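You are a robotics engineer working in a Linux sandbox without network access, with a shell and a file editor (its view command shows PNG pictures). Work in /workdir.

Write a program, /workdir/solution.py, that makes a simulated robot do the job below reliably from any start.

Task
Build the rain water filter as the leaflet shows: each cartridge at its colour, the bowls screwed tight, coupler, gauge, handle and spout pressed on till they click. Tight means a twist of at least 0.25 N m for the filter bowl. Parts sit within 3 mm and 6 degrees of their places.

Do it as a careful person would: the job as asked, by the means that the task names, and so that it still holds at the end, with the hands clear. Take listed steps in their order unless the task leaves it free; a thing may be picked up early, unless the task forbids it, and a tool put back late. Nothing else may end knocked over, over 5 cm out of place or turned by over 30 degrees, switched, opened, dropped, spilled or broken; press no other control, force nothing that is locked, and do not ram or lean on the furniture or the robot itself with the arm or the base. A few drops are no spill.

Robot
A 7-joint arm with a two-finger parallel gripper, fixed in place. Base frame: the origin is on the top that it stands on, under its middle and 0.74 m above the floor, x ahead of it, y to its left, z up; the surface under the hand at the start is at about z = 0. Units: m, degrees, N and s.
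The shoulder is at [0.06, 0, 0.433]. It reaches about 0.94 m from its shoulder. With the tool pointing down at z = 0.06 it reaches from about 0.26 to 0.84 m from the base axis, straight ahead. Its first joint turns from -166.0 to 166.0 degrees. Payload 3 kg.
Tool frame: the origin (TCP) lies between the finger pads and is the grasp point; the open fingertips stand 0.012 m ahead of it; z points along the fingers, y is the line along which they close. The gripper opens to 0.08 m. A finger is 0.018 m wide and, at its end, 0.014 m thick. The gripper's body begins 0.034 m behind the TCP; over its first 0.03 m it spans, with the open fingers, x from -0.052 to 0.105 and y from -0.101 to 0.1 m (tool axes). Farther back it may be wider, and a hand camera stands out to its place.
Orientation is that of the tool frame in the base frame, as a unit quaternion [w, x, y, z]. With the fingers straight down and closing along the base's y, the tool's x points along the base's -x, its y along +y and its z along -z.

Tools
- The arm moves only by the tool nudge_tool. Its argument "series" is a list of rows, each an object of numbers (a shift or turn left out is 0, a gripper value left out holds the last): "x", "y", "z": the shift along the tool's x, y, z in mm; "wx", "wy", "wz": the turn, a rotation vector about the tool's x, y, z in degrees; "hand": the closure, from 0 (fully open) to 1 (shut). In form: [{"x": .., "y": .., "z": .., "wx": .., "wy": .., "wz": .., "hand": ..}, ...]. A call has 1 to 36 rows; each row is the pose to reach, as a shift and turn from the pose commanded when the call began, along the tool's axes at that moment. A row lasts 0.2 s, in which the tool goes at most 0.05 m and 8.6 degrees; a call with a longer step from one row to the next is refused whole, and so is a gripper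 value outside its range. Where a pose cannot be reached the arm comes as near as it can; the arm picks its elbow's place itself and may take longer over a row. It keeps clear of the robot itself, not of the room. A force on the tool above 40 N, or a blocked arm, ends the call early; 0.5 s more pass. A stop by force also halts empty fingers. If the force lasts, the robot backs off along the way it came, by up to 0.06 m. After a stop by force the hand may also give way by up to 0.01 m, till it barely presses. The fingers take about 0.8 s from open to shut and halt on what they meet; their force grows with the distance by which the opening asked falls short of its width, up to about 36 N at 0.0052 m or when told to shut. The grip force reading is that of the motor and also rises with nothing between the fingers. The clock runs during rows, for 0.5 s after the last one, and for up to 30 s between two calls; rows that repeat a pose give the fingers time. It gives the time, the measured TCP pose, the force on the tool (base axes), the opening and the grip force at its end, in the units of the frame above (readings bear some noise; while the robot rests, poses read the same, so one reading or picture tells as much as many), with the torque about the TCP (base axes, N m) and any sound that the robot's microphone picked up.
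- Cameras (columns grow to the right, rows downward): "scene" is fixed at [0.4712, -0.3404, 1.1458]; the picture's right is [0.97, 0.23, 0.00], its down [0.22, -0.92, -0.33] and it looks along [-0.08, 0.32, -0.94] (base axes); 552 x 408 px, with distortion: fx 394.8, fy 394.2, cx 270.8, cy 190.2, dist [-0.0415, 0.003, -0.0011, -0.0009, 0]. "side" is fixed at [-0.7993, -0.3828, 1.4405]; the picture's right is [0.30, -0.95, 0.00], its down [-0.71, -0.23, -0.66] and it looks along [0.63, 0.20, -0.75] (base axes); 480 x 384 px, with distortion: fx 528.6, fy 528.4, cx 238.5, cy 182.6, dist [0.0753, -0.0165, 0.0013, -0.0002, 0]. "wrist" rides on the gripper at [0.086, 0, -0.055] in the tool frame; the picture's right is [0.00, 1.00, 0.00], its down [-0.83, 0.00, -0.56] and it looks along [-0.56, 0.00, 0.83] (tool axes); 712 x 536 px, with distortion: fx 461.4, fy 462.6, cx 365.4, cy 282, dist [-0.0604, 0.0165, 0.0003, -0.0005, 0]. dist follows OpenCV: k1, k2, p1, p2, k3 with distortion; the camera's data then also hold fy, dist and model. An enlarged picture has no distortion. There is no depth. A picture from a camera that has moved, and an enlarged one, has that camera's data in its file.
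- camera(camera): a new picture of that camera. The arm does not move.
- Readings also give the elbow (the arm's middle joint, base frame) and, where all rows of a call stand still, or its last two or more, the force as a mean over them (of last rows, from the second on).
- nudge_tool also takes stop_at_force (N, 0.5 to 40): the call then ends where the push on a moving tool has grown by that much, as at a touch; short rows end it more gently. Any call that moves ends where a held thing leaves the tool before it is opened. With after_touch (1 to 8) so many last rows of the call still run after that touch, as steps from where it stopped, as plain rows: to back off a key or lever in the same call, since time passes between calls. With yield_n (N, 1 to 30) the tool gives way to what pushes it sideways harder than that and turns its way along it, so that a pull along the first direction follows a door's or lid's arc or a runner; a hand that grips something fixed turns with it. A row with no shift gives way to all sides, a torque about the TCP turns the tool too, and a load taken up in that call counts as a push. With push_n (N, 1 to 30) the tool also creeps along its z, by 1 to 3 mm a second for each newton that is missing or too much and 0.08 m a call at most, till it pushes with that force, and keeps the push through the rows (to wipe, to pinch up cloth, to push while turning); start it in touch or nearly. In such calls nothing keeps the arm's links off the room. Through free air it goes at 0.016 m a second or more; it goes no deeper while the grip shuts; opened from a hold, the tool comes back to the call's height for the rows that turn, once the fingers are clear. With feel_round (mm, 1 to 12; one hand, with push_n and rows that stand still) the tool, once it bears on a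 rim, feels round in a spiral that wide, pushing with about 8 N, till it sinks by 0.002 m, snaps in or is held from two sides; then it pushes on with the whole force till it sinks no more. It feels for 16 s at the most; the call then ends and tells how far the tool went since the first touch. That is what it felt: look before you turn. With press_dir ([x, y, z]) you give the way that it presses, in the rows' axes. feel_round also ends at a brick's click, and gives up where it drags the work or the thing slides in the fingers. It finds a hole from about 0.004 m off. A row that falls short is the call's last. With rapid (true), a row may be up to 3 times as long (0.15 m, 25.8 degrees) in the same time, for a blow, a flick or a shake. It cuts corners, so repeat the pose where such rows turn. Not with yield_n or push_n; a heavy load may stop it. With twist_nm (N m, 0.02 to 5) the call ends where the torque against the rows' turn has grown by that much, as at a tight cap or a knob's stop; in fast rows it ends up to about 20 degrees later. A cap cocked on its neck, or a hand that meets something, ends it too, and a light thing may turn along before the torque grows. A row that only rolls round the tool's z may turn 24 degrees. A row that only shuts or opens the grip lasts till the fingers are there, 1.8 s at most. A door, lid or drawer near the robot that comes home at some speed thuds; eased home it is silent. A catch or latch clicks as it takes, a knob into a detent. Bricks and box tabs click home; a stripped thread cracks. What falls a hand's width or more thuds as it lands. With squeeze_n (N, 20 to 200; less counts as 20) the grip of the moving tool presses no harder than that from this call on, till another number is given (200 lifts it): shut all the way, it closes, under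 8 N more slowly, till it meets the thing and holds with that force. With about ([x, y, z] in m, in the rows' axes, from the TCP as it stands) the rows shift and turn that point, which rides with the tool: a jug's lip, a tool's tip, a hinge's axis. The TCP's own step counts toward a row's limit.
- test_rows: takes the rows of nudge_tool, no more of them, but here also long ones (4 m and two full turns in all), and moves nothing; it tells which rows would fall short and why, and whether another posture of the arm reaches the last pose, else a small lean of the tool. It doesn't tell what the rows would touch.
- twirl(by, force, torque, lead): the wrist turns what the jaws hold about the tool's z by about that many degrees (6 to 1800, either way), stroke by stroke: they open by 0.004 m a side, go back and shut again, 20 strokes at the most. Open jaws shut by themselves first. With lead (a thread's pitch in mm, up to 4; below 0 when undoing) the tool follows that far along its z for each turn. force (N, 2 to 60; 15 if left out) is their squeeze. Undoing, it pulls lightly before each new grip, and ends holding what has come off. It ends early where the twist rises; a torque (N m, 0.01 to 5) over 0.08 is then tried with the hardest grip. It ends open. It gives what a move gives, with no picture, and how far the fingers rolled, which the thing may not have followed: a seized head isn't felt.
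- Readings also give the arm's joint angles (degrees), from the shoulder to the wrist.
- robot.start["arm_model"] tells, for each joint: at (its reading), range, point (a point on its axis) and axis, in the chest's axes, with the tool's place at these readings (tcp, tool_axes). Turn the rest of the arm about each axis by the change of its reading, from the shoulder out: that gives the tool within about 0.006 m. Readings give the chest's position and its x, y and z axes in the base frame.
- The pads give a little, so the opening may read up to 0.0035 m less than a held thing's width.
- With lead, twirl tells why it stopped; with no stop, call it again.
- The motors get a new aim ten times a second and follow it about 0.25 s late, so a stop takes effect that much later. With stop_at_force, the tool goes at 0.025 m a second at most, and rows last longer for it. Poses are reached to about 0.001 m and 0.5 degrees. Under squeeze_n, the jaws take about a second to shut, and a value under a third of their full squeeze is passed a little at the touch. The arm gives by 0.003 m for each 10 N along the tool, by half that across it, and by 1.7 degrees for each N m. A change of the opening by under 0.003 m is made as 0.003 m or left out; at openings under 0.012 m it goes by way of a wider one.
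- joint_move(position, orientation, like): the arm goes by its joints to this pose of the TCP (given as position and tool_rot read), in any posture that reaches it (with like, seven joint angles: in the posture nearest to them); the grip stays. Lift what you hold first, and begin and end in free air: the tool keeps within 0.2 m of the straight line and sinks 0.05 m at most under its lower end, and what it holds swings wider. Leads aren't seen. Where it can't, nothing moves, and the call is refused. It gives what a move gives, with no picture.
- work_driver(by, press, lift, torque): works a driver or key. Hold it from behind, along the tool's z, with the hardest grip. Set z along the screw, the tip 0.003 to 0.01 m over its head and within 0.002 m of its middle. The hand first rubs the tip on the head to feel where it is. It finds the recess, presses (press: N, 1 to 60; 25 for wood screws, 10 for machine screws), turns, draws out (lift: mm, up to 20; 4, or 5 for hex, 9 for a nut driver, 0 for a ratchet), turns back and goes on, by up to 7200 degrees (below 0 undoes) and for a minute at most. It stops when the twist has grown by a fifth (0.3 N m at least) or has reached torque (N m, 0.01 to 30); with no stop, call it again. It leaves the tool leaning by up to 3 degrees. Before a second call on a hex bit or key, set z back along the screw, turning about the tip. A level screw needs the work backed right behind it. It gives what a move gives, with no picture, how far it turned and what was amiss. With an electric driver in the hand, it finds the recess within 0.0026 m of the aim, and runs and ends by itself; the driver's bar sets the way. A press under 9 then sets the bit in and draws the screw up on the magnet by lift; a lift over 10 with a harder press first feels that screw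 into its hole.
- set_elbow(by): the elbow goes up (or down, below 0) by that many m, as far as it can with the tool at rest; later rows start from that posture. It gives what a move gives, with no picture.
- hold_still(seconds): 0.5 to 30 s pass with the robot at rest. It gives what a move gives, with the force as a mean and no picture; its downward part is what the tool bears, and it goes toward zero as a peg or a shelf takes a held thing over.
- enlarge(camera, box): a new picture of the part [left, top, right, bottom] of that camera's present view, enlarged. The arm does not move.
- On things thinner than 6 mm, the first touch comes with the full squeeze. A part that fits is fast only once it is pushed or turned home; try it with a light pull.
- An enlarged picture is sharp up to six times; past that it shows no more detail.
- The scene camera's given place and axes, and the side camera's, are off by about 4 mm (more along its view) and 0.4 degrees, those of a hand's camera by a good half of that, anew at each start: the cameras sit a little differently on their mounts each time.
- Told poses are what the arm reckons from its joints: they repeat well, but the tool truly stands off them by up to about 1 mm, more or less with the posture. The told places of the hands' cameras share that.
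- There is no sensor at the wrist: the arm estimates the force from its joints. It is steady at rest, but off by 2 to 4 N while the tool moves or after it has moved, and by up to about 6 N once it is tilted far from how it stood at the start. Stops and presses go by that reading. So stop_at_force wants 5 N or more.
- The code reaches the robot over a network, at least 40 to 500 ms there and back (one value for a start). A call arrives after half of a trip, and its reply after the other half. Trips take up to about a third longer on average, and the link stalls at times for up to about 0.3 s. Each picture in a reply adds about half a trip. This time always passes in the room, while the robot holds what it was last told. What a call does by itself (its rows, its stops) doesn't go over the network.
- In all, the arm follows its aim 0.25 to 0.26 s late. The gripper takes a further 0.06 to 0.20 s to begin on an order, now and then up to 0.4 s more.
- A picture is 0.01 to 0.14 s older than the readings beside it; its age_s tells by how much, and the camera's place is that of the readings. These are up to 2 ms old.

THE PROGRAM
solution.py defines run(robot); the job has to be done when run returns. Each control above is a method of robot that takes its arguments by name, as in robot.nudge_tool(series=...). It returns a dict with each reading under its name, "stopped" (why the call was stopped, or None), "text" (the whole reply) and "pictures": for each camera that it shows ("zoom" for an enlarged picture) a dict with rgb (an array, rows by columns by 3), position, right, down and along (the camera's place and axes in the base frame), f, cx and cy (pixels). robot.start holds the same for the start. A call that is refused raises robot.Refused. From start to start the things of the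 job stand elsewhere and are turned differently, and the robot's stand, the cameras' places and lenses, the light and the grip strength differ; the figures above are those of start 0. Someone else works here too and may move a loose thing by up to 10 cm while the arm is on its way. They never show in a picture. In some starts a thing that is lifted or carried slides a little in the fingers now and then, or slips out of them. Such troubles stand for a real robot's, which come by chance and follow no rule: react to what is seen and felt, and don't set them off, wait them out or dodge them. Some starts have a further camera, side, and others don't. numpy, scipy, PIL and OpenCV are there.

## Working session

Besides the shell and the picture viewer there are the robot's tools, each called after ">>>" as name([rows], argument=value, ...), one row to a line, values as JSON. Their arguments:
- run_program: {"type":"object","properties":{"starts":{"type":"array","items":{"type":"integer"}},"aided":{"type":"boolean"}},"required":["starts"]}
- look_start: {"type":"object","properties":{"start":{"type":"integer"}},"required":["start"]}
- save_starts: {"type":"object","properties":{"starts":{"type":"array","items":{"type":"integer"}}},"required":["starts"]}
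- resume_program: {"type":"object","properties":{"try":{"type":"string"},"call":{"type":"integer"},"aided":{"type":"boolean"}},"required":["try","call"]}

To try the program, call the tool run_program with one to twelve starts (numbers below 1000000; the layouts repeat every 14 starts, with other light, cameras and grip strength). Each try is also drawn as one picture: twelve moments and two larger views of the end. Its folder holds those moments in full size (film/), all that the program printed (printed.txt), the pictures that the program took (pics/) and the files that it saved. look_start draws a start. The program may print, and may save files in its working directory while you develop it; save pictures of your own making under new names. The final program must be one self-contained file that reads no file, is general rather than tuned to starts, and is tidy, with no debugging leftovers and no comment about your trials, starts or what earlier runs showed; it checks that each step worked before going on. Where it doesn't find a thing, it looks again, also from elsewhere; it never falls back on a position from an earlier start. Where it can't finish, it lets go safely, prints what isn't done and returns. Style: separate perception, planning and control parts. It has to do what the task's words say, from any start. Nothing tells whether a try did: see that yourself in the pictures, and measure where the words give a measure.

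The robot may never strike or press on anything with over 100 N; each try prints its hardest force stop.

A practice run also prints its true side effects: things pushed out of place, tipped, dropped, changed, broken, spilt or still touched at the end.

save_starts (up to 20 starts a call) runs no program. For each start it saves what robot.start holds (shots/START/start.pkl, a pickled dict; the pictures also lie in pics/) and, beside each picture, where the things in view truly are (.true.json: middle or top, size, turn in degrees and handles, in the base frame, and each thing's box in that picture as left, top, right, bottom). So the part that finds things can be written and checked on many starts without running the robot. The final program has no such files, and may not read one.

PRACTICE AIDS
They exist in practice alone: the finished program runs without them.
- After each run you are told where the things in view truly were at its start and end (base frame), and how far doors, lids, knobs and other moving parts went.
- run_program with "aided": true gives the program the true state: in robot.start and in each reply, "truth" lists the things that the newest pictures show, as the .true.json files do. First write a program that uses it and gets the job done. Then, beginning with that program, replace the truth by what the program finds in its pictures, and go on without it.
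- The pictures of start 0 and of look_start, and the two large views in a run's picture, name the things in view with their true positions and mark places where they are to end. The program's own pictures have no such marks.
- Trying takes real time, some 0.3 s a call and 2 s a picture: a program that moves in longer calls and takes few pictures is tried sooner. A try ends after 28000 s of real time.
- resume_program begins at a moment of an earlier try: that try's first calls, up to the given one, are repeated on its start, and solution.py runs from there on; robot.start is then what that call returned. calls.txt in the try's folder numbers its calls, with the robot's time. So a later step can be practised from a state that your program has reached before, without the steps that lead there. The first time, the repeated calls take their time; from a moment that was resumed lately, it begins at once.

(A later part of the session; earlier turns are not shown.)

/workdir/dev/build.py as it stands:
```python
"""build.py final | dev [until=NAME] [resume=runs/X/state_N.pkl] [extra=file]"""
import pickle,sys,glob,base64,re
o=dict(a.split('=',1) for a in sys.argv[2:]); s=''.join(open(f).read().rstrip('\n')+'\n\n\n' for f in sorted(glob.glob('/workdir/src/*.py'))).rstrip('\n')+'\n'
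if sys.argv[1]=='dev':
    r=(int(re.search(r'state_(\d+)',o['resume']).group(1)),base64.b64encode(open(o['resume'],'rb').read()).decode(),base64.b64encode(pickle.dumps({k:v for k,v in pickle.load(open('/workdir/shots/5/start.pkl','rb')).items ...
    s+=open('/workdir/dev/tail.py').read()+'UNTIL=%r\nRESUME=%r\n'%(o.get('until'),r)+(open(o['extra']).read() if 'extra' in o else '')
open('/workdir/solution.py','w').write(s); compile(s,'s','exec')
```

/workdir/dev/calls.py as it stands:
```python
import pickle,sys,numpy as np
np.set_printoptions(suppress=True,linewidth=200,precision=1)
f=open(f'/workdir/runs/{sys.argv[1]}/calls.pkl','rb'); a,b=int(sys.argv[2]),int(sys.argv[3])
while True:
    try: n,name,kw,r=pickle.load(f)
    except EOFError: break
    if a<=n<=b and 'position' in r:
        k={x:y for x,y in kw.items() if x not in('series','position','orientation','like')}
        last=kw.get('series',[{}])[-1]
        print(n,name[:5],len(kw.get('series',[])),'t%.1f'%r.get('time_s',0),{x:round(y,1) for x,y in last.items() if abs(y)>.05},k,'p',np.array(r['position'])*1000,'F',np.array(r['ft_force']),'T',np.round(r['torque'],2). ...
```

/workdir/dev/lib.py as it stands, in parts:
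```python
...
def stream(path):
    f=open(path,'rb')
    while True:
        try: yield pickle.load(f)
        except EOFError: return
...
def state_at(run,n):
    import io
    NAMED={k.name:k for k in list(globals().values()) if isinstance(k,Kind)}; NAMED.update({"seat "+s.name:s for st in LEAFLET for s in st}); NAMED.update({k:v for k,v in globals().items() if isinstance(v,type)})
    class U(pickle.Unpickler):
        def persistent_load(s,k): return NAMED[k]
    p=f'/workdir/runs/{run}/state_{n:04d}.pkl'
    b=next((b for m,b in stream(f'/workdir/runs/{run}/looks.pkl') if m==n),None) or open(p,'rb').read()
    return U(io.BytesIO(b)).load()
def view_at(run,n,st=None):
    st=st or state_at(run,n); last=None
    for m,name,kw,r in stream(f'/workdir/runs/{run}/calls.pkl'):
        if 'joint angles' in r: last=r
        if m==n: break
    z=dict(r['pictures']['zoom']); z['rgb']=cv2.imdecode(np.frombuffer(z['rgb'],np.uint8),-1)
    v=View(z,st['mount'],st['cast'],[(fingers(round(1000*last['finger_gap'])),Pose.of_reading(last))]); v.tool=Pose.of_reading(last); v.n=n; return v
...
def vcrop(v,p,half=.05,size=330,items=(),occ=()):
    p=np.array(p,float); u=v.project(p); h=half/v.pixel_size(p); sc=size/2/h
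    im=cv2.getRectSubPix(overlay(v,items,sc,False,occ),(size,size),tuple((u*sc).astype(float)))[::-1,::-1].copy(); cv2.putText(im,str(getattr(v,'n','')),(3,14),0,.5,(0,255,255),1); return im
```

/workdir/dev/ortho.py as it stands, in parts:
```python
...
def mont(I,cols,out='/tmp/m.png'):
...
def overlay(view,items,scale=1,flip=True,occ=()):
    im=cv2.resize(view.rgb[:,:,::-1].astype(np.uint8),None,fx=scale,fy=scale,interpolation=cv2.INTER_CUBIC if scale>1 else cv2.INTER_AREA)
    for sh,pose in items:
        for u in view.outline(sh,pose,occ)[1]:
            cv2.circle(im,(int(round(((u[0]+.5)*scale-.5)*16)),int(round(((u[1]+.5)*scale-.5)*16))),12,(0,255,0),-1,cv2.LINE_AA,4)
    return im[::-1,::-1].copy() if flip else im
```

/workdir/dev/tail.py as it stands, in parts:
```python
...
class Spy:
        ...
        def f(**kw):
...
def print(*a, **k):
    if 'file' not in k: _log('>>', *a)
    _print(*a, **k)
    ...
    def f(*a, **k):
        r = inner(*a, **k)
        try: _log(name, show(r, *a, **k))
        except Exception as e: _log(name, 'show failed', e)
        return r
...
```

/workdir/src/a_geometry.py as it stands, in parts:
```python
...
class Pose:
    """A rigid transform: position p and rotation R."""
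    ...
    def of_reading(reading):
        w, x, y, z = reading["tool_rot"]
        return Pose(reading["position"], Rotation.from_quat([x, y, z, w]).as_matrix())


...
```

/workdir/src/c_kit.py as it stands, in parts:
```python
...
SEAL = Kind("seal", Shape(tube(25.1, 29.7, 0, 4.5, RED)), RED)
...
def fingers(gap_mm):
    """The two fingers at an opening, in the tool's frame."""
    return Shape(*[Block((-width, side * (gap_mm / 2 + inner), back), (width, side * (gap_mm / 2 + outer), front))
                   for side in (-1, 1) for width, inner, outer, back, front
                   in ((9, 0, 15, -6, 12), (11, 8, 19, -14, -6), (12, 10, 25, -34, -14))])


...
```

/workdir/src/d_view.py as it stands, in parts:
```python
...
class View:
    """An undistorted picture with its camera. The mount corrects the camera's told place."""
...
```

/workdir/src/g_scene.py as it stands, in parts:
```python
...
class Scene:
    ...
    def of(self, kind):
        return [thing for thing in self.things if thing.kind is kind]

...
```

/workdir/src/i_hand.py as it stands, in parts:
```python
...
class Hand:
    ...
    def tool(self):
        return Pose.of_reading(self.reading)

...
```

View /workdir/runs/029_start5/film.png

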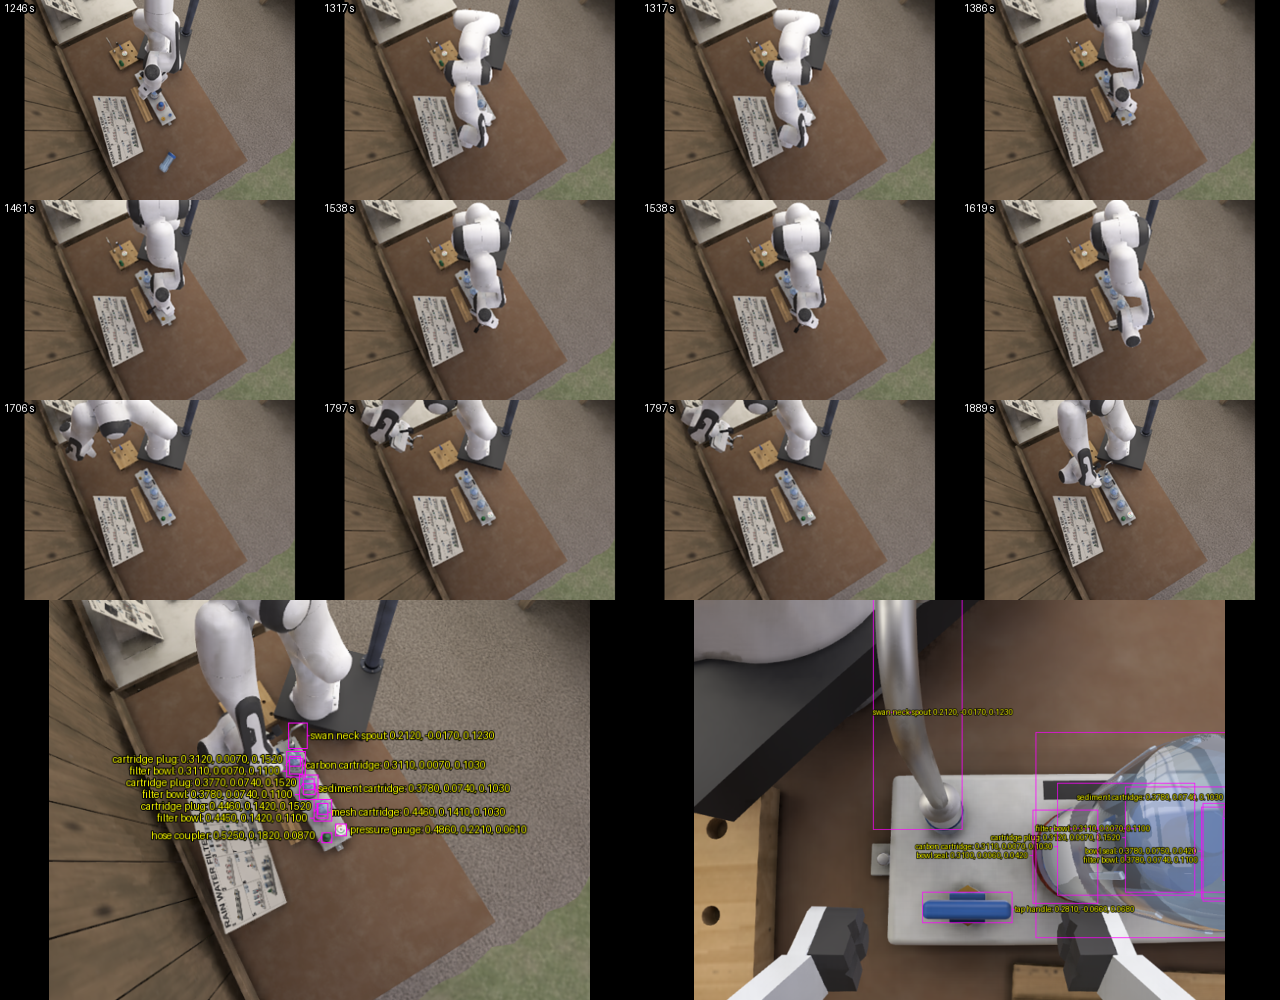

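```bash
cd /workdir && python dev/build.py dev
```

```text
(no output)
```

>>> run_program(starts=[27,28,30])

```text
start 27: the program ran to its end; ended at 716 s after 298 calls; force stops 0; side effects: none; picture: runs/030_start27/film.png
truly, at the start (base frame, m): bowl seal middle [0.374, 0.284, 0.018], turned -101.0 degrees; mesh cartridge middle [0.257, 0.42, 0.045], turned 113.0 degrees; cartridge plug middle [0.367, -0.31, 0.014], turned -125.0 degrees; bowl seal middle [0.356, 0.19, 0.018], turned -101.0 degrees; sediment cartridge middle [0.387, 0.408, 0.045], turned 172.0 degrees; cartridge plug middle [0.402, -0.218, 0.014], turned -173.0 degrees; bowl seal middle [0.338, 0.097, 0.018], turned -101.0 degrees; carbon cartridge middle [0.068, 0.355, 0.045], turned -123.0 degrees; cartridge plug middle [0.333, -0.066, 0.014], turned 178.0 degrees; inlet strainer middle [0.409, -0.056, 0.014], turned -160.0 degrees; filter bowl middle [0.15, 0.54, 0.029], turned 89.0 degrees; filter bowl middle [0.258, 0.563, 0.029], turned 66.0 degrees; filter bowl middle [0.411, 0.512, 0.029], turned -137.0 degrees; hose coupler middle [0.262, -0.173, 0.062], turned -89.0 degrees; pressure gauge middle [0.201, -0.236, 0.028], turned -89.0 degrees; tap handle middle [0.201, -0.298, 0.041], turned -89.0 degrees
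truly, at the end (base frame, m): bowl seal middle [0.215, 0.121, 0.042], turned 167.0 degrees; mesh cartridge middle [0.257, 0.42, 0.045], turned 113.0 degrees; cartridge plug middle [0.367, -0.31, 0.014], turned -125.0 degrees; bowl seal middle [0.419, 0.258, 0.006], turned 4.0 degrees; sediment cartridge middle [0.387, 0.408, 0.045], turned 172.0 degrees; cartridge plug middle [0.402, -0.218, 0.014], turned -173.0 degrees; bowl seal middle [0.215, 0.025, 0.042], turned -123.0 degrees; carbon cartridge middle [0.068, 0.355, 0.045], turned -123.0 degrees; cartridge plug middle [0.333, -0.066, 0.014], turned 178.0 degrees; inlet strainer middle [0.409, -0.056, 0.014], turned -160.0 degrees; filter bowl middle [0.15, 0.54, 0.029], turned 89.0 degrees; filter bowl middle [0.258, 0.563, 0.029], turned 66.0 degrees; filter bowl middle [0.411, 0.512, 0.029], turned -137.0 degrees; hose coupler middle [0.262, -0.173, 0.062], turned -89.0 degrees; pressure gauge middle [0.201, -0.236, 0.028], turned -89.0 degrees; swan neck spout middle [0.263, -0.327, 0.085], turned 1.0 degrees
seal 2: the arm stopped on its way: the held thing left the tool; the commanded pose is now the measured one
seal 2: it has shifted in the fingers
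seal 2: it has slipped out of the fingers
seal 1: it is not where it was
seal 1: it is not where it was
seal 1: it is not where it was
seal 1: it is not where it was
seal 1: it is not where it was
seal 1: it is not where it was
seal 1: it is not where it was
seal 1: it is not where it was
seal 1: it is not where it was
Not done: seal 1, cartridge 1, cartridge 2, cartridge 3, plug 1, plug 2, plug 3, bowl 1, bowl 2, bowl 3, strainer, coupler, gauge, spout, handle

start 28: the program ran to its end; ended at 1076 s after 543 calls; force stops 0; side effects: none; picture: runs/030_start28/film.png
truly, at the start (base frame, m): bowl seal middle [0.58, 0.041, 0.018], turned -145.0 degrees; mesh cartridge middle [0.751, 0.2, 0.045], turned -179.0 degrees; cartridge plug middle [0.172, 0.025, 0.014], turned -131.0 degrees; bowl seal middle [0.502, -0.013, 0.018], turned -145.0 degrees; sediment cartridge middle [0.682, 0.086, 0.045], turned -41.0 degrees; cartridge plug middle [0.335, -0.185, 0.014], turned -76.0 degrees; bowl seal middle [0.424, -0.068, 0.018], turned -145.0 degrees; carbon cartridge middle [0.525, 0.295, 0.045], turned -40.0 degrees; cartridge plug middle [0.15, -0.37, 0.014], turned -161.0 degrees; inlet strainer middle [0.091, -0.385, 0.014], turned -139.0 degrees; filter bowl middle [0.616, 0.222, 0.065], turned -173.0 degrees; filter bowl middle [0.732, 0.352, 0.029], turned -59.0 degrees; filter bowl middle [0.881, 0.241, 0.029], turned -100.0 degrees; hose coupler middle [0.221, -0.177, 0.062], turned -131.0 degrees; pressure gauge middle [0.133, -0.183, 0.028], turned -131.0 degrees; tap handle middle [0.093, -0.23, 0.041], turned -131.0 degrees
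truly, at the end (base frame, m): bowl seal middle [0.446, 0.141, 0.042], turned -59.0 degrees; mesh cartridge middle [0.445, 0.141, 0.103], turned 17.0 degrees; cartridge plug middle [0.172, 0.025, 0.014], turned -131.0 degrees; bowl seal middle [0.379, 0.074, 0.042], turned 158.0 degrees; sediment cartridge middle [0.378, 0.074, 0.103], turned -86.0 degrees; cartridge plug middle [0.311, 0.007, 0.152], turned -48.0 degrees; bowl seal middle [0.31, 0.007, 0.042], turned 1.0 degrees; carbon cartridge middle [0.311, 0.007, 0.103], turned 65.0 degrees; cartridge plug middle [0.377, 0.074, 0.152], turned -101.0 degrees; inlet strainer middle [0.091, -0.385, 0.014], turned -139.0 degrees; filter bowl middle [0.616, 0.222, 0.065], turned -173.0 degrees; filter bowl middle [0.732, 0.352, 0.029], turned -59.0 degrees; filter bowl middle [0.881, 0.241, 0.029], turned -100.0 degrees; hose coupler middle [0.221, -0.177, 0.062], turned -131.0 degrees; pressure gauge middle [0.133, -0.183, 0.028], turned -131.0 degrees; tap handle middle [0.093, -0.23, 0.041], turned -131.0 degrees
clearing: the arm cannot get down there
clearing: the arm cannot get down there
clearing: it has shifted in the fingers
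clearing: the arm cannot get down there
plug 3: something is in the way
plug 3: something is in the way
plug 3: something is in the way
plug 2: the hand cannot get at it
plug 2: the hand cannot get at it
plug 2: the hand cannot get at it
plug 1: the hand cannot get at it
plug 1: the hand cannot get at it
plug 1: the hand cannot get at it
plug 1: the hand cannot get at it
plug 1: the hand cannot get at it
plug 1: the hand cannot get at it
plug 1: the hand cannot get at it
plug 1: the hand cannot get at it
plug 1: the hand cannot get at it
Not done: plug 1, bowl 1, bowl 2, bowl 3, strainer, coupler, gauge, spout, handle

start 30: the program ran to its end; ended at 734 s after 333 calls; force stops 0; side effects: wf carbon is still touched; picture: runs/030_start30/film.png
truly, at the start (base frame, m): bowl seal middle [0.364, 0.267, 0.018], turned -100.0 degrees; mesh cartridge middle [0.254, 0.526, 0.045], turned -7.0 degrees; cartridge plug middle [0.141, -0.165, 0.014], turned -84.0 degrees; bowl seal middle [0.348, 0.173, 0.018], turned -100.0 degrees; sediment cartridge middle [0.321, 0.373, 0.045], turned 5.0 degrees; cartridge plug middle [0.408, -0.076, 0.014], turned 98.0 degrees; bowl seal middle [0.332, 0.08, 0.018], turned -100.0 degrees; carbon cartridge middle [0.026, 0.282, 0.045], turned -175.0 degrees; cartridge plug middle [0.059, -0.336, 0.029], turned -97.0 degrees; inlet strainer middle [0.4, -0.227, 0.014], turned 30.0 degrees; filter bowl middle [-0.033, 0.404, 0.029], turned -8.0 degrees; filter bowl middle [0.089, 0.565, 0.029], turned 86.0 degrees; filter bowl middle [0.346, 0.571, 0.029], turned 78.0 degrees; hose coupler middle [0.197, -0.228, 0.062], turned -97.0 degrees; pressure gauge middle [0.128, -0.282, 0.028], turned -97.0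 degrees; tap handle middle [0.12, -0.344, 0.041], turned -97.0 degrees
truly, at the end (base frame, m): bowl seal middle [0.364, 0.267, 0.018], turned -100.0 degrees; mesh cartridge middle [0.254, 0.526, 0.045], turned -7.0 degrees; bowl seal middle [0.348, 0.173, 0.018], turned -100.0 degrees; sediment cartridge middle [0.321, 0.373, 0.045], turned 5.0 degrees; cartridge plug middle [0.408, -0.076, 0.014], turned 98.0 degrees; bowl seal middle [0.332, 0.08, 0.018], turned -100.0 degrees; carbon cartridge middle [0.359, -0.4, 0.178], turned 47.0 degrees; cartridge plug middle [0.059, -0.336, 0.029], turned -97.0 degrees; inlet strainer middle [0.4, -0.227, 0.014], turned 30.0 degrees; filter bowl middle [-0.033, 0.404, 0.029], turned -8.0 degrees; filter bowl middle [0.089, 0.565, 0.029], turned 86.0 degrees; filter bowl middle [0.346, 0.571, 0.029], turned 78.0 degrees; hose coupler middle [0.197, -0.228, 0.062], turned -97.0 degrees; pressure gauge middle [0.128, -0.282, 0.028], turned -97.0 degrees; tap handle middle [0.12, -0.344, 0.041], turned -97.0 degrees; swan neck spout middle [0.178, -0.381, 0.085], turned -7.0 degrees
seal 3: the place on the table is taken
seal 3: the place on the table is taken
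seal 3: the place on the table is taken
seal 3: the place on the table is taken
seal 3: the place on the table is taken
seal 2: the place on the table is taken
seal 2: the place on the table is taken
seal 2: the place on the table is taken
seal 2: the place on the table is taken
seal 2: the place on the table is taken
seal 1: the place on the table is taken
seal 1: the place on the table is taken
seal 1: the place on the table is taken
seal 1: the place on the table is taken
seal 1: the place on the table is taken
seal 3: the place on the table is taken
seal 3: the place on the table is taken
seal 3: the place on the table is taken
seal 3: the place on the table is taken
putting down: the place on the table is taken
putting down: the place on the table is taken
putting down: the place on the table is taken
Not done: seal 1, seal 2, seal 3, cartridge 1, cartridge 2, cartridge 3, plug 1, plug 2, plug 3, bowl 1, bowl 2, bowl 3, strainer, coupler, gauge, spout, handle
```

```bash
cd /workdir && grep -v "correction\|study" runs/030_start27/log.txt | cut -c1-165 | sed -n '1,200p' | awk 'NR<4 || /seal/ || /STOP/ || /find_parts/ || /enter/' | sed -n '14,75p'
```

```text
  95  208 nudge_tool STOP stopped in row 12: the force on the tool changed by as much as was ask None F [0.9, 0.8, 0.5] p [0.2097, 0.0229, 0.0738]
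 113  238 height_at seal -0.2
 113  238 ===== seal 2
 119  245 enter cost 0.1 tilt 0 w 5 pitch 0 p [362. 216.  28.] q [  37.    9.   -2.  160.    1.   11. -133.]
 120  246 find_again seal [355.  193.7  16.1] d [-1.5  4.   0.3] tilt 0
 122  250 find_again seal [354.8 193.8  16.2] d [-0.2  0.1  0.1] tilt 0
 129  269 joint_move STOP the held thing left the tool; the commanded pose is now the measured o thud F [0.8, 0.4, 0.7] p [0.3985, 0.2105, 0.1916]
 129  269 >> seal 2: the arm stopped on its way: the held thing left the tool; the commanded pose is now the measured one
 129  269 ===== seal 2
 132  273 find_parts missing ['seal']
 134  277 find_parts missing []
 136  279 find_again seal [411.2 258.4   0.2] d [1.1 0.1 0.1] tilt 0
 139  284 enter cost 0.1 tilt 0 w 5 pitch 0 p [388. 259.  28.] q [ 36.  14.   2. 152.  -2.  14.  11.]
 140  285 find_again seal [372.9 292.2  15.9] d [-2.2  9.2  0.1] tilt 0
 142  289 find_again seal [372.8 292.2  16.2] d [-0.1  0.1  0.3] tilt 0
 144  291 nudge_tool STOP stopped in row 5: the force on the tool changed by as much as was aske None F [2.1, 1.0, 2.0] p [0.3851, 0.269, 0.03]
 155  311 enter cost 1.6 tilt 0 w 5 pitch 0 p [215. 147.  70.] q [ 23.  11.  29. 159. 153. -12.  79.]
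 156  312 fit_held seal 0.86 d [ 4.5  0.7 -0.8] [-4.  11.1  0.8]
 156  313 >> seal 2: it has shifted in the fingers
 157  314 ===== seal 2
 164  330 enter cost 0.4 tilt 12 w 5 pitch 12 p [-36. 494.  16.] q [  98.   24.    2.  128.    5.   39. -185.]
 165  331 fit_held seal 0.86 d [-0.6  0.8  0.1] [0.3 0.2 0.1]
 166  336 nudge_tool STOP stopped in row 17: the held thing left the tool; the commanded pose is None F [0.9, 1.1, 0.6] p [-0.0375, 0.4945, 0.046]
 166  336 >> seal 2: it has slipped out of the fingers
 167  338 ===== seal 2
 169  340 find_parts missing []
 172  346 enter cost 0.0 tilt 0 w 5 pitch 0 p [ -8. 525.  12.] q [ 98.  25.  -0. 131.   0.  24. 107.]
 173  347 find_again seal [-12.7 498.6   0.2] d [-0.2  0.6  0.2] tilt 0
 175  350 find_again seal [-12.6 498.8   0.1] d [ 0.1  0.2 -0.1] tilt 0
 187  369 enter cost 1.6 tilt 0 w 5 pitch 0 p [215. 147.  70.] q [  23.   11.   29.  159.  153.  -12. -101.]
 188  370 fit_held seal 0.82 d [-0.3  1.7  0.1] [ 0.1  0.  -0. ]
 190  375 fit_held seal 0.85 d [ 0.1 -0.6  0. ] [ 0. -0.  0.]
 192  382 nudge_tool STOP stopped in row 29: the force on the tool changed by as much as was ask None F [0.6, 1.6, -0.4] p [0.2153, 0.1471, 0.0703]
 195  387 height_at seal 12.9
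 207  403 enter cost 1.9 tilt 0 w 52 pitch 0 p [215. 120.  56.] q [  57.   10.  -29.  162. -154.  -11.    3.]
 210  408 nudge_tool STOP stopped in row 13: the force on the tool changed by as much as was ask None F [-1.0, -0.3, 0.1] p [0.216, 0.1192, 0.0703]
 224  434 height_at seal -0.2
 224  434 ===== seal 1
 230  440 enter cost 0.1 tilt 0 w 5 pitch 0 p [394. 238.  12.] q [ 35.  13.  -0. 153.   0.  14.  75.]
 231  441 find_again seal [420.1 258.1   0.3] d [ 8.9 -0.3  0.1] tilt 0
 233  445 find_again seal None
 233  445 >> seal 1: it is not where it was
 234  448 ===== seal 1
 236  450 find_parts missing []
 238  453 enter cost 0.1 tilt 0 w 5 pitch 0 p [420. 231.  12.] q [ 32.  15.   1. 150.  -1.  15.  35.]
 239  454 find_again seal [420.  258.8   0.5] d [-0.3  0.7  0.5] tilt 0
 241  458 find_again seal None
 241  458 >> seal 1: it is not where it was
 242  460 ===== seal 1
 244  463 find_parts missing []
 246  465 enter cost 0.1 tilt 0 w 5 pitch 0 p [425. 231.  12.] q [ 32.  15.   0. 149.  -0.  16.  23.]
 247  466 find_again seal [419.2 259.    0.6] d [-0.9  1.1  0.7] tilt 0
 249  470 find_again seal None
 249  470 >> seal 1: it is not where it was
 250  473 ===== seal 1
 252  475 find_parts missing []
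 254  478 enter cost 0.1 tilt 0 w 5 pitch 0 p [426. 284.  12.] q [ 37.  18.   1. 144.  -1.  18.  51.]
 255  479 find_again seal [419.8 258.4   0.3] d [-0.   0.3  0.3] tilt 0
 257  483 find_again seal None
 257  483 >> seal 1: it is not where it was
 258  486 ===== seal 1
 260  488 find_parts missing []
```

```bash
cd /workdir && head -30 runs/030_start27/log.txt | grep -v study | cut -c1-160; cat >> dev/lib.py <<'E'
def show(run,ns,kind,half=.06,size=380,cols=4,pt=None):
    ims=[]; V={}; last=None
    for m,name,kw,r in stream(f'/workdir/runs/{run}/calls.pkl'):
        if 'joint angles' in r: last=r
        if m in ns: V[m]=(r,last)
    for n in ns:
        st=state_at(run,n); r,last=V[n]; z=dict(r['pictures']['zoom']); z['rgb']=cv2.imdecode(np.frombuffer(z['rgb'],np.uint8),-1)
        v=View(z,st['mount'],st['cast'],[(fingers(round(1000*last['finger_gap'])),Pose.of_reading(last))]); v.n=n; tool=Pose.of_reading(last)
        if half is None: im=cv2.resize(overlay(v,[t.body for t in st['scene'].things if t.kind is kind],1,False),(size,size*536//712))[::-1,::-1].copy(); cv2.putText(im,str(n),(3,14),0,.5,(0,255,255),1); ims.append(im); continue
        T=st['scene'].of(kind); g=st['held'] if st['held'] is not None and st['held'].kind is kind else min(T,key=lambda t:np.linalg.norm((t.centre-tool.p)[:2]))
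        ims.append(vcrop(v,g.centre if pt is None else pt,half=half,size=size,items=[g.body]))
    mont(ims,cols)
E
cat > /tmp/s.py <<'E'
exec(open('/workdir/dev/lib.py').read())
show('030_start27',[122,140,142,156,165,231,233,241],SEAL)
E
python /tmp/s.py
```

```text
   0    0 ===== survey
  36   64 calibrate [ 0.9 -0.5 -0.8] [-0.  -0.2  0.1] manifold [ 0.2153  0.1198 -0.    ] 89.74
  36   92 find_parts missing []
  40  104 find_again bowl [233.3 504.2  30.5] d [ 1.5 -0.5  0.9] tilt 91
  42  106 find_again bowl [459.7 555.6  30.2] d [ 1.5 -1.3  0.9] tilt 91
  42  106 find_again cartridge [386.7 407.1  -0.4] d [-1.4 -0.8 -0.6] tilt 0
  46  111 find_again coupler [ 262.4 -173.6   24.9] d [-1.5 -1.2  0.3] tilt 0
  46  111 find_again gauge [ 201.  -236.1    9.1] d [-1.1 -1.7  0.1] tilt 0
```

View /tmp/m.png

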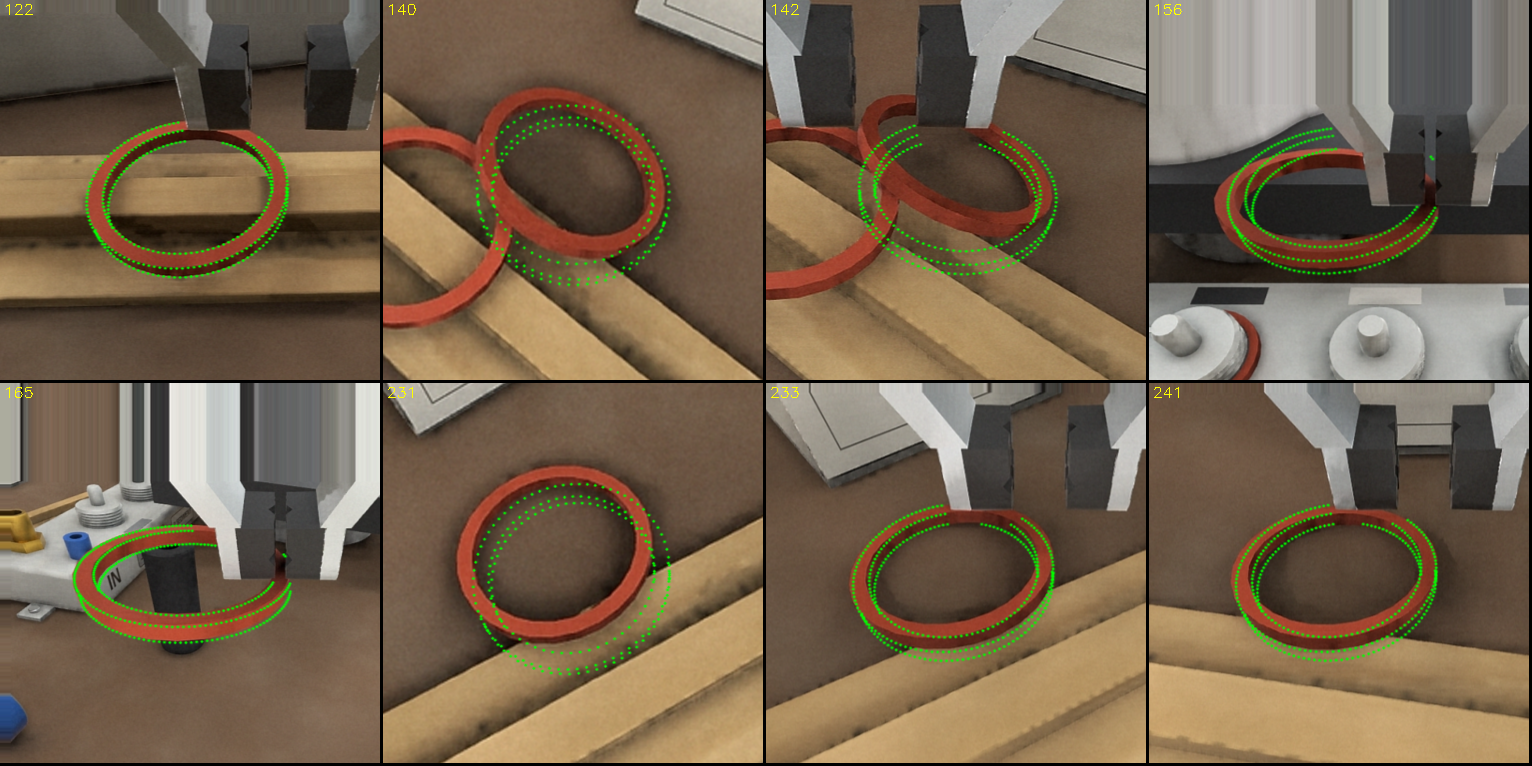

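```bash
cd /workdir && grep -v "study" runs/030_start28/log.txt | cut -c1-150 | sed -n '/===== clearing/,/===== seal/p' | head -42; echo ...; grep -v "study\|correction" runs/030_start28/log.txt | cut -c1-150 | sed -n '/===== plug 3/,$p' | head -40; echo; echo ==== 30; grep -v "study" runs/030_start30/log.txt | cut -c1-150 | sed -n '/===== clearing/,$p' | head -32
```

```text
  73  148 ===== clearing
  79  157 enter cost 1.2 tilt 60 w 38 pitch 60 p [525. 301.  77.] q [ 44.  53.   1.  83. -33.  98. -25.]
  80  158 find_again cartridge [523.8 296.5  -0.5] d [-0.1  0.7  0.3] tilt 0
  82  160 find_again cartridge [523.8 296.4  -1.1] d [ 0.1 -0.1 -0.6] tilt 0
  84  163 shut gap 37.4 force 37.2
  90  174 >> clearing: the arm cannot get down there
  91  175 ===== clearing
  95  183 enter cost 1.0 tilt 60 w 38 pitch 60 p [404. 374.  78.] q [ 40.  54.   7.  79.   1. 107.   7.]
  96  184 fit_held cartridge 0.76 d [-4.2 -0.4 -6.5] [ 0.1 -5.8  0.1]
  98  189 fit_held cartridge 0.74 d [ 0.4 -0.2 -0.5] [ 0.  -0.1  0.1]
 100  194 nudge_tool STOP stopped in row 20: the force on the tool changed by as much as was ask None F [-0.8, 3.7, 3.1] p [0.4045, 0.3739, 0.077]
 104  201 enter cost 1.0 tilt 60 w 38 pitch 60 p [404. 373.  78.] q [ 40.  54.   7.  79.   1. 107.   7.]
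 105  202 find_again cartridge [399.8 370.   -0.3] d [-0.2  0.  -0.3] tilt 0
 107  205 find_again cartridge [400.2 370.   -0.6] d [ 0.4 -0.  -0.3] tilt 0
 109  208 shut gap 37.2 force 37.2
 115  219 >> clearing: the arm cannot get down there
 116  220 ===== clearing
 120  230 enter cost 1.0 tilt 60 w 38 pitch 60 p [404. 374.  79.] q [ 40.  54.   7.  79.   1. 107.   7.]
 121  230 fit_held cartridge 0.72 d [-2.5 -0.1 -4.2] [ 0.  -4.4 -0.1]
 123  235 fit_held cartridge 0.66 d [-13.6  -0.4   7.4] [ 0.1 -0.   0.1]
 123  235 >> clearing: it has shifted in the fingers
 124  240 ===== clearing
 126  243 enter cost 1.1 tilt 64 w 38 pitch 64 p [405. 375.  94.] q [ 41.  58.   6.  73.   2. 114.   7.]
 127  244 fit_held cartridge 0.74 d [-0.5  0.  -0.4] [ 0.  -0.2  0.1]
 129  249 fit_held cartridge 0.68 d [ 0.   0.  -0.4] [ 0.  -0.   0.1]
 131  254 nudge_tool STOP stopped in row 20: the force on the tool changed by as much as was ask None F [-0.1, 3.6, 1.3] p [0.4058, 0.3742, 0.0931]
 135  260 enter cost 1.0 tilt 60 w 38 pitch 60 p [404. 373.  78.] q [ 40.  54.   7.  79.   1. 107.   7.]
 136  261 find_again cartridge [400.2 369.5  -0.3] d [ 0.2 -0.5 -0.3] tilt 0
 138  264 find_again cartridge [400.1 369.4  -0.7] d [-0.1 -0.1 -0.3] tilt 0
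 140  266 shut gap 36.3 force 36.4
 147  285 >> clearing: the arm cannot get down there
 148  286 ===== seal 3
...
 377  636 ===== plug 3
 379  641 enter cost 1.1 tilt 45 w 38 pitch 45 p [312.   4. 137.] q [ -23.   -5.    3.  165.   43.   58. -161.]
 380  642 find_again cartridge [310.2   9.4  56.2] d [-0.2  1.8 -1.8] tilt 0
 382  644 find_again cartridge [310.3   9.5  56.7] d [0.1 0.1 0.5] tilt 0
 384  646 shut gap 37.5 force 36.9
 389  654 enter cost 3.7 tilt 45 w 38 pitch 45 p [176.  26.  96.] q [  12.  -14.    3.  171.   -0.   69. -181.]
 390  655 fit_held cartridge 0.74 d [-0.  -1.2  0.4] [ 0.3 -0.6 -0.2]
 391  659 nudge_tool STOP stopped in row 9: the force on the tool changed by as much as was aske None F [3.9, 1.0, -1.7] p [0.1753, 0.0252, 0.1937]
 391  659 >> plug 3: something is in the way
 393  662 ===== cartridge 3
 398  669 enter cost 1.1 tilt 44 w 38 pitch 44 p [313.   8. 137.] q [  32.    4.  -25.  153.   -6.   68. -185.]
 399  670 fit_held cartridge 0.69 d [ 2.3 -0.3 -2.3] [ 0.1  2.1 -0.1]
 401  674 fit_held cartridge 0.64 d [ 0.1  0.5 -0.5] [-0.1  0.   0.1]
 403  680 nudge_tool STOP stopped in row 30: the force on the tool changed by as much as was ask None F [0.4, 2.1, 0.0] p [0.3128, 0.0077, 0.1354]
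 407  684 press limit 12.0 load [-0.9 -0.3 13.2] over floor 5.5
 413  691 height_at cartridge -1.9
 413  691 ===== plug 3
 415  695 enter cost 1.1 tilt 45 w 38 pitch 45 p [312.   4. 137.] q [ -23.   -5.    3.  165.   43.   58. -161.]
 416  696 find_again cartridge [311.8   9.1  56.2] d [ 1.4  1.5 -1.8] tilt 0
 418  698 find_again cartridge [311.8   9.   56.7] d [-0.  -0.1  0.5] tilt 0
 420  701 shut gap 37.5 force 37.0
 425  713 enter cost 3.7 tilt 45 w 38 pitch 45 p [176.  26.  95.] q [  12.  -14.    3.  171.   -0.   69. -181.]
 426  714 fit_held cartridge 0.82 d [ 0.  -0.2  0.7] [-0.2 -0.8  0.3]
 427  718 nudge_tool STOP stopped in row 8: the force on the tool changed by as much as was aske None F [3.4, 0.2, -0.5] p [0.1774, 0.0263, 0.1963]
 427  718 >> plug 3: something is in the way
 429  722 ===== cartridge 3
 432  728 enter cost 1.0 tilt 44 w 38 pitch 44 p [314.   8. 138.] q [  17.    3.  -11.  152.   -6.   68. -185.]
 433  729 fit_held cartridge 0.76 d [ 0.6 -0.5 -1.7] [ 0.2  1.3 -0.2]
 435  733 fit_held cartridge 0.68 d [ 0.3 -0.3  0.1] [0.  0.1 0. ]
 437  735 fit_held cartridge 0.71 d [-0.2  0.4 -0.2] [-0.1 -0.3  0.1]
 439  742 nudge_tool STOP stopped in row 29: the force on the tool changed by as much as was ask None F [0.1, -0.3, 1.5] p [0.3149, 0.0087, 0.1358]
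 441  744 press limit 12.0 load [-0.8 -4.6 14.6] over floor 5.9
 445  749 height_at cartridge -2.0
 445  749 ===== plug 3
 447  753 enter cost 1.1 tilt 45 w 38 pitch 45 p [312.   4. 137.] q [ -23.   -5.    3.  165.   43.   58. -161.]
 448  754 find_again cartridge [311.6   8.6  56.2] d [ 1.1  1.  -1.8] tilt 0
 450  756 find_again cartridge [311.4   8.8  56.6] d [-0.2  0.2  0.5] tilt 0
 452  758 shut gap 37.4 force 37.3
 457  765 enter cost 3.7 tilt 45 w 38 pitch 45 p [176.  26.  95.] q [  12.  -14.    3.  171.   -0.   69. -181.]
 458  766 fit_held cartridge 0.80 d [ 0.4 -0.6 -0.7] [-0.1 -0.3  0.2]

==== 30
 126  235 ===== clearing
 129  248 enter cost 0.7 tilt 30 w 38 pitch 30 p [ 28. 287.  83.] q [ 52.  -2.  40. 156.  11.  55.   7.]
 130  250 find_again cartridge [ 25.7 282.6  -0.1] d [-1.1  0.8  0.6] tilt 0
 132  253 find_again cartridge [ 25.2 282.6  -0.6] d [-0.5 -0.  -0.5] tilt 0
 134  256 shut gap 36.7 force 36.3
 144  281 enter cost 2.0 tilt 30 w 38 pitch 30 p [ 144. -169.   99.] q [ 52.  89. -87. 166.  68. 105. -57.]
 145  282 fit_held cartridge 0.63 d [-0.6  0.7  0.5] [-0.2  0.6 -0. ]
 147  288 fit_held cartridge 0.61 d [ 0.1 -0.2 -0.1] [0.1 0.1 0. ]
 151  302 ===== seal 3
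 157  317 enter cost 0.4 tilt 29 w 38 pitch 29 p [ 362. -404.   84.] q [-51.  27.  -3. 113.   4.  70.   3.]
 158  318 fit_held cartridge 0.63 d [-0.7  1.2  0.7] [-0.1 -0.2  0.1]
 160  325 fit_held cartridge 0.57 d [ 0.8 -1.1 -1.2] [ 0.3 -0.8  0.1]
 162  328 fit_held cartridge 0.57 d [ 0.1 -0.3 -0.2] [ 0.  0. -0.]
 164  332 nudge_tool STOP stopped in row 6: the force on the tool changed by as much as was aske None F [0.5, 0.6, -0.9] p [0.363, -0.4059, 0.0962]
 164  332 >> seal 3: the place on the table is taken
 165  338 ===== seal 3
 167  340 enter cost 0.4 tilt 30 w 38 pitch 30 p [ 362. -405.   83.] q [-52.  28.  -2. 112.   4.  71.   3.]
 168  342 fit_held cartridge 0.58 d [-0.1  0.   0.1] [ 0. -0.  0.]
 170  350 fit_held cartridge 0.57 d [0.7 0.3 0.1] [0.  0.1 0.1]
 172  355 nudge_tool STOP stopped in row 5: the force on the tool changed by as much as was aske None F [0.5, 1.2, -0.7] p [0.3627, -0.4054, 0.0965]
 172  355 >> seal 3: the place on the table is taken
 173  363 ===== seal 3
 175  365 enter cost 0.4 tilt 30 w 38 pitch 30 p [ 362. -405.   83.] q [-52.  28.  -2. 112.   4.  71.   3.]
 176  366 fit_held cartridge 0.57 d [-0.8 -0.2 -0.3] [ 0.2 -0.3  0.1]
 178  375 fit_held cartridge 0.57 d [ 0.4 -0.1  0.2] [-0.2  0.3 -0.2]
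 180  380 nudge_tool STOP stopped in row 5: the force on the tool changed by as much as was aske None F [-0.5, 1.4, -0.2] p [0.3624, -0.4055, 0.0963]
 180  380 >> seal 3: the place on the table is taken
 181  387 ===== seal 3
 183  390 enter cost 0.4 tilt 30 w 38 pitch 30 p [ 362. -405.   83.] q [-52.  28.  -2. 112.   4.  71.   3.]
 184  391 fit_held cartridge 0.57 d [-0.3 -0.   0.3] [0. 0. 0.]
 186  401 fit_held cartridge 0.57 d [ 0.3 -0.1 -0.4] [-0.  -0.  -0.1]
 188  407 nudge_tool STOP stopped in row 5: the force on the tool changed by as much as was aske None F [-1.0, 0.6, -0.9] p [0.363, -0.4057, 0.0962]
```

```bash
cd /workdir && python dev/calls.py 030_start28 389 393 200 | cut -c1-330; python dev/calls.py 030_start28 88 91 200 | cut -c1-420; python dev/calls.py 030_start30 146 151 200 | cut -c1-250; cat > /tmp/s.py <<'E'
exec(open('/workdir/dev/lib.py').read())
def full(run,n):
    v=view_at(run,n); im=v.rgb[::-1,::-1,::-1].copy(); cv2.putText(im,str(n),(3,14),0,.5,(0,255,255),1); return im
mont([full('030_start28',390),full('030_start30',147),full('030_start30',158),full('030_start30',162)],2)
E
python /tmp/s.py
```

```text
391 nudge 18 t780.1 {'x': 56.9, 'y': 0.9, 'z': 99.8, 'wx': -0.3, 'wy': 0.4} {'stop_at_force': 11.0} p [175.3  25.2 193.7] F [ 3.9  1.  -1.7] T [0.13, 0.33, -0.14] gap 37.5 stopped in row 9: the force on the tool changed by as much as was asked; the commanded pose now lies on the row's line, as far along as the tool got 
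392 nudge 6 t781.0 {'x': -8.0, 'y': -0.1, 'z': -46.4, 'wy': 0.2, 'wz': 0.3} {'stop_at_force': 25.0} p [175.4  25.4 197.8] F [ 3.2  1.9 -2.8] T [0.08, 0.49, 0.02] gap 37.5  
393 nudge 6 t783.4 {'x': -24.3, 'y': 0.3, 'z': -24.6} {'stop_at_force': 25.0} p [176.4  25.8 232. ] F [ 2.2  2.1 -1.4] T [0.02, 0.28, -0.05] gap 37.5  
88 joint 0 t185.0 {} {} p [328.4  32.5 236.7] F [ 1.5  0.4 -0.3] T [0.08, 0.12, -0.11] gap 37.4  
89 joint 0 t186.1 {} {} p [178.7  24.6 202.1] F [ 6.9  3.2 -3.6] T [0.01, -0.38, -0.06] gap 37.4  
91 nudge 2 t187.4 {'x': 1.8, 'y': 0.4, 'z': 1.3, 'wx': 0.4, 'wy': 0.7, 'wz': -0.2} {'stop_at_force': 25.0} p [177.1  25.2 203.4] F [ 8.8 -0.4 -3.6] T [0.26, -0.19, -0.38] gap 37.2  
146 nudge 14 t320.6 {'x': -43.2, 'y': -0.4, 'z': 76.4, 'wx': 0.1, 'wy': -0.7, 'wz': 0.2} {'stop_at_force': 11.0} p [ 142.8 -168.1  127.2] F [ 0.   1.1 -1.2] T [-0.22, -0.05, 0.13] gap 36.7  
148 nudge 2 t322.5 {'x': -0.9, 'z': 0.1, 'wx': -0.2, 'wz': -0.1} {'stop_at_force': 11.0} p [ 143.6 -169.4  126.7] F [ 1.4  0.4 -2.3] T [-0.17, 0.15, 0.09] gap 36.7  
149 nudge 5 t324.6 {'x': -12.5, 'y': -0.1, 'z': 24.0, 'wx': 0.2, 'wy': 0.1, 'wz': 0.2} {'stop_at_force': 11.0} p [ 142.5 -168.6   99.6] F [-0.6  1.  -0.3] T [-0.25, 0.02, -0.01] gap 36.7  
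150 nudge 23 t330.9 {'x': -46.7, 'y': 117.4, 'z': -27.1, 'wx': -0.1, 'wy': -0.2, 'wz': -0.1} {'stop_at_force': 11.0} p [ 271.5 -157.4   99.4] F [ 0.8  0.8 -1.5] T [-0.26, 0.05, 0.07] gap 36.7  
151 nudge 6 t334.2 {'x': 29.4, 'y': 0.1, 'z': -52.3} {'stop_at_force': 25.0} p [ 270.9 -157.1  159.1] F [-0.9  0.1 -1.7] T [-0.09, -0.04, -0.11] gap 36.7  
```

View /tmp/m.png

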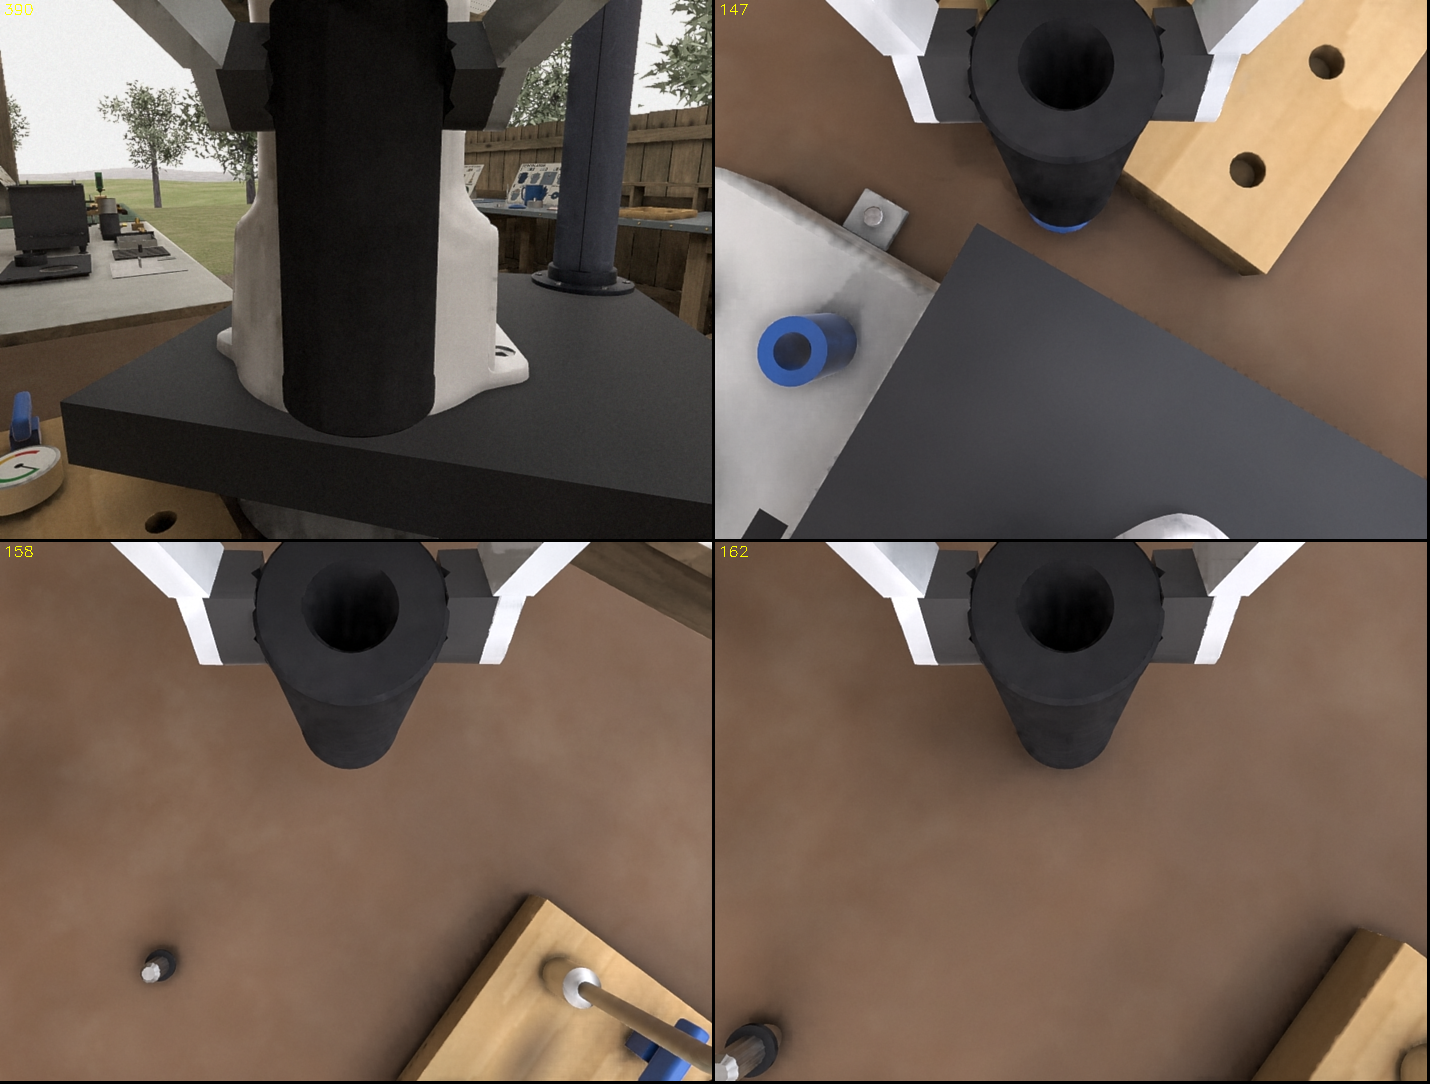

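```bash
cd /workdir && ls runs/030_start30/film runs/030_start28/film | tr '\n' ' '; cat > /tmp/s.py <<'E'
exec(open('/workdir/dev/lib.py').read())
import glob
F=sorted(glob.glob('/workdir/runs/030_start30/film/*'))
print([ (f.split('/')[-1],cv2.imread(f).shape) for f in F[-4:] if f.endswith('png')])
E
python /tmp/s.py
```

```text
runs/030_start28/film: 00_0s.png 01_51s.png 02_97s.png 03_145s.png 04_205s.png 05_259s.png 06_361s.png 07_452s.png 08_623s.png 09_851s.png 10_945s.png 11_1076s.png  runs/030_start30/film: 00_0s.png 01_25s.png 02_60s.png 03_117s.png 04_148s.png 05_190s.png 06_242s.png 07_312s.png 08_394s.png 09_496s.png 10_619s.png 11_734s.png [('08_394s.png', (400, 640, 3)), ('09_496s.png', (400, 640, 3)), ('10_619s.png', (400, 640, 3)), ('11_734s.png', (400, 640, 3))]
```

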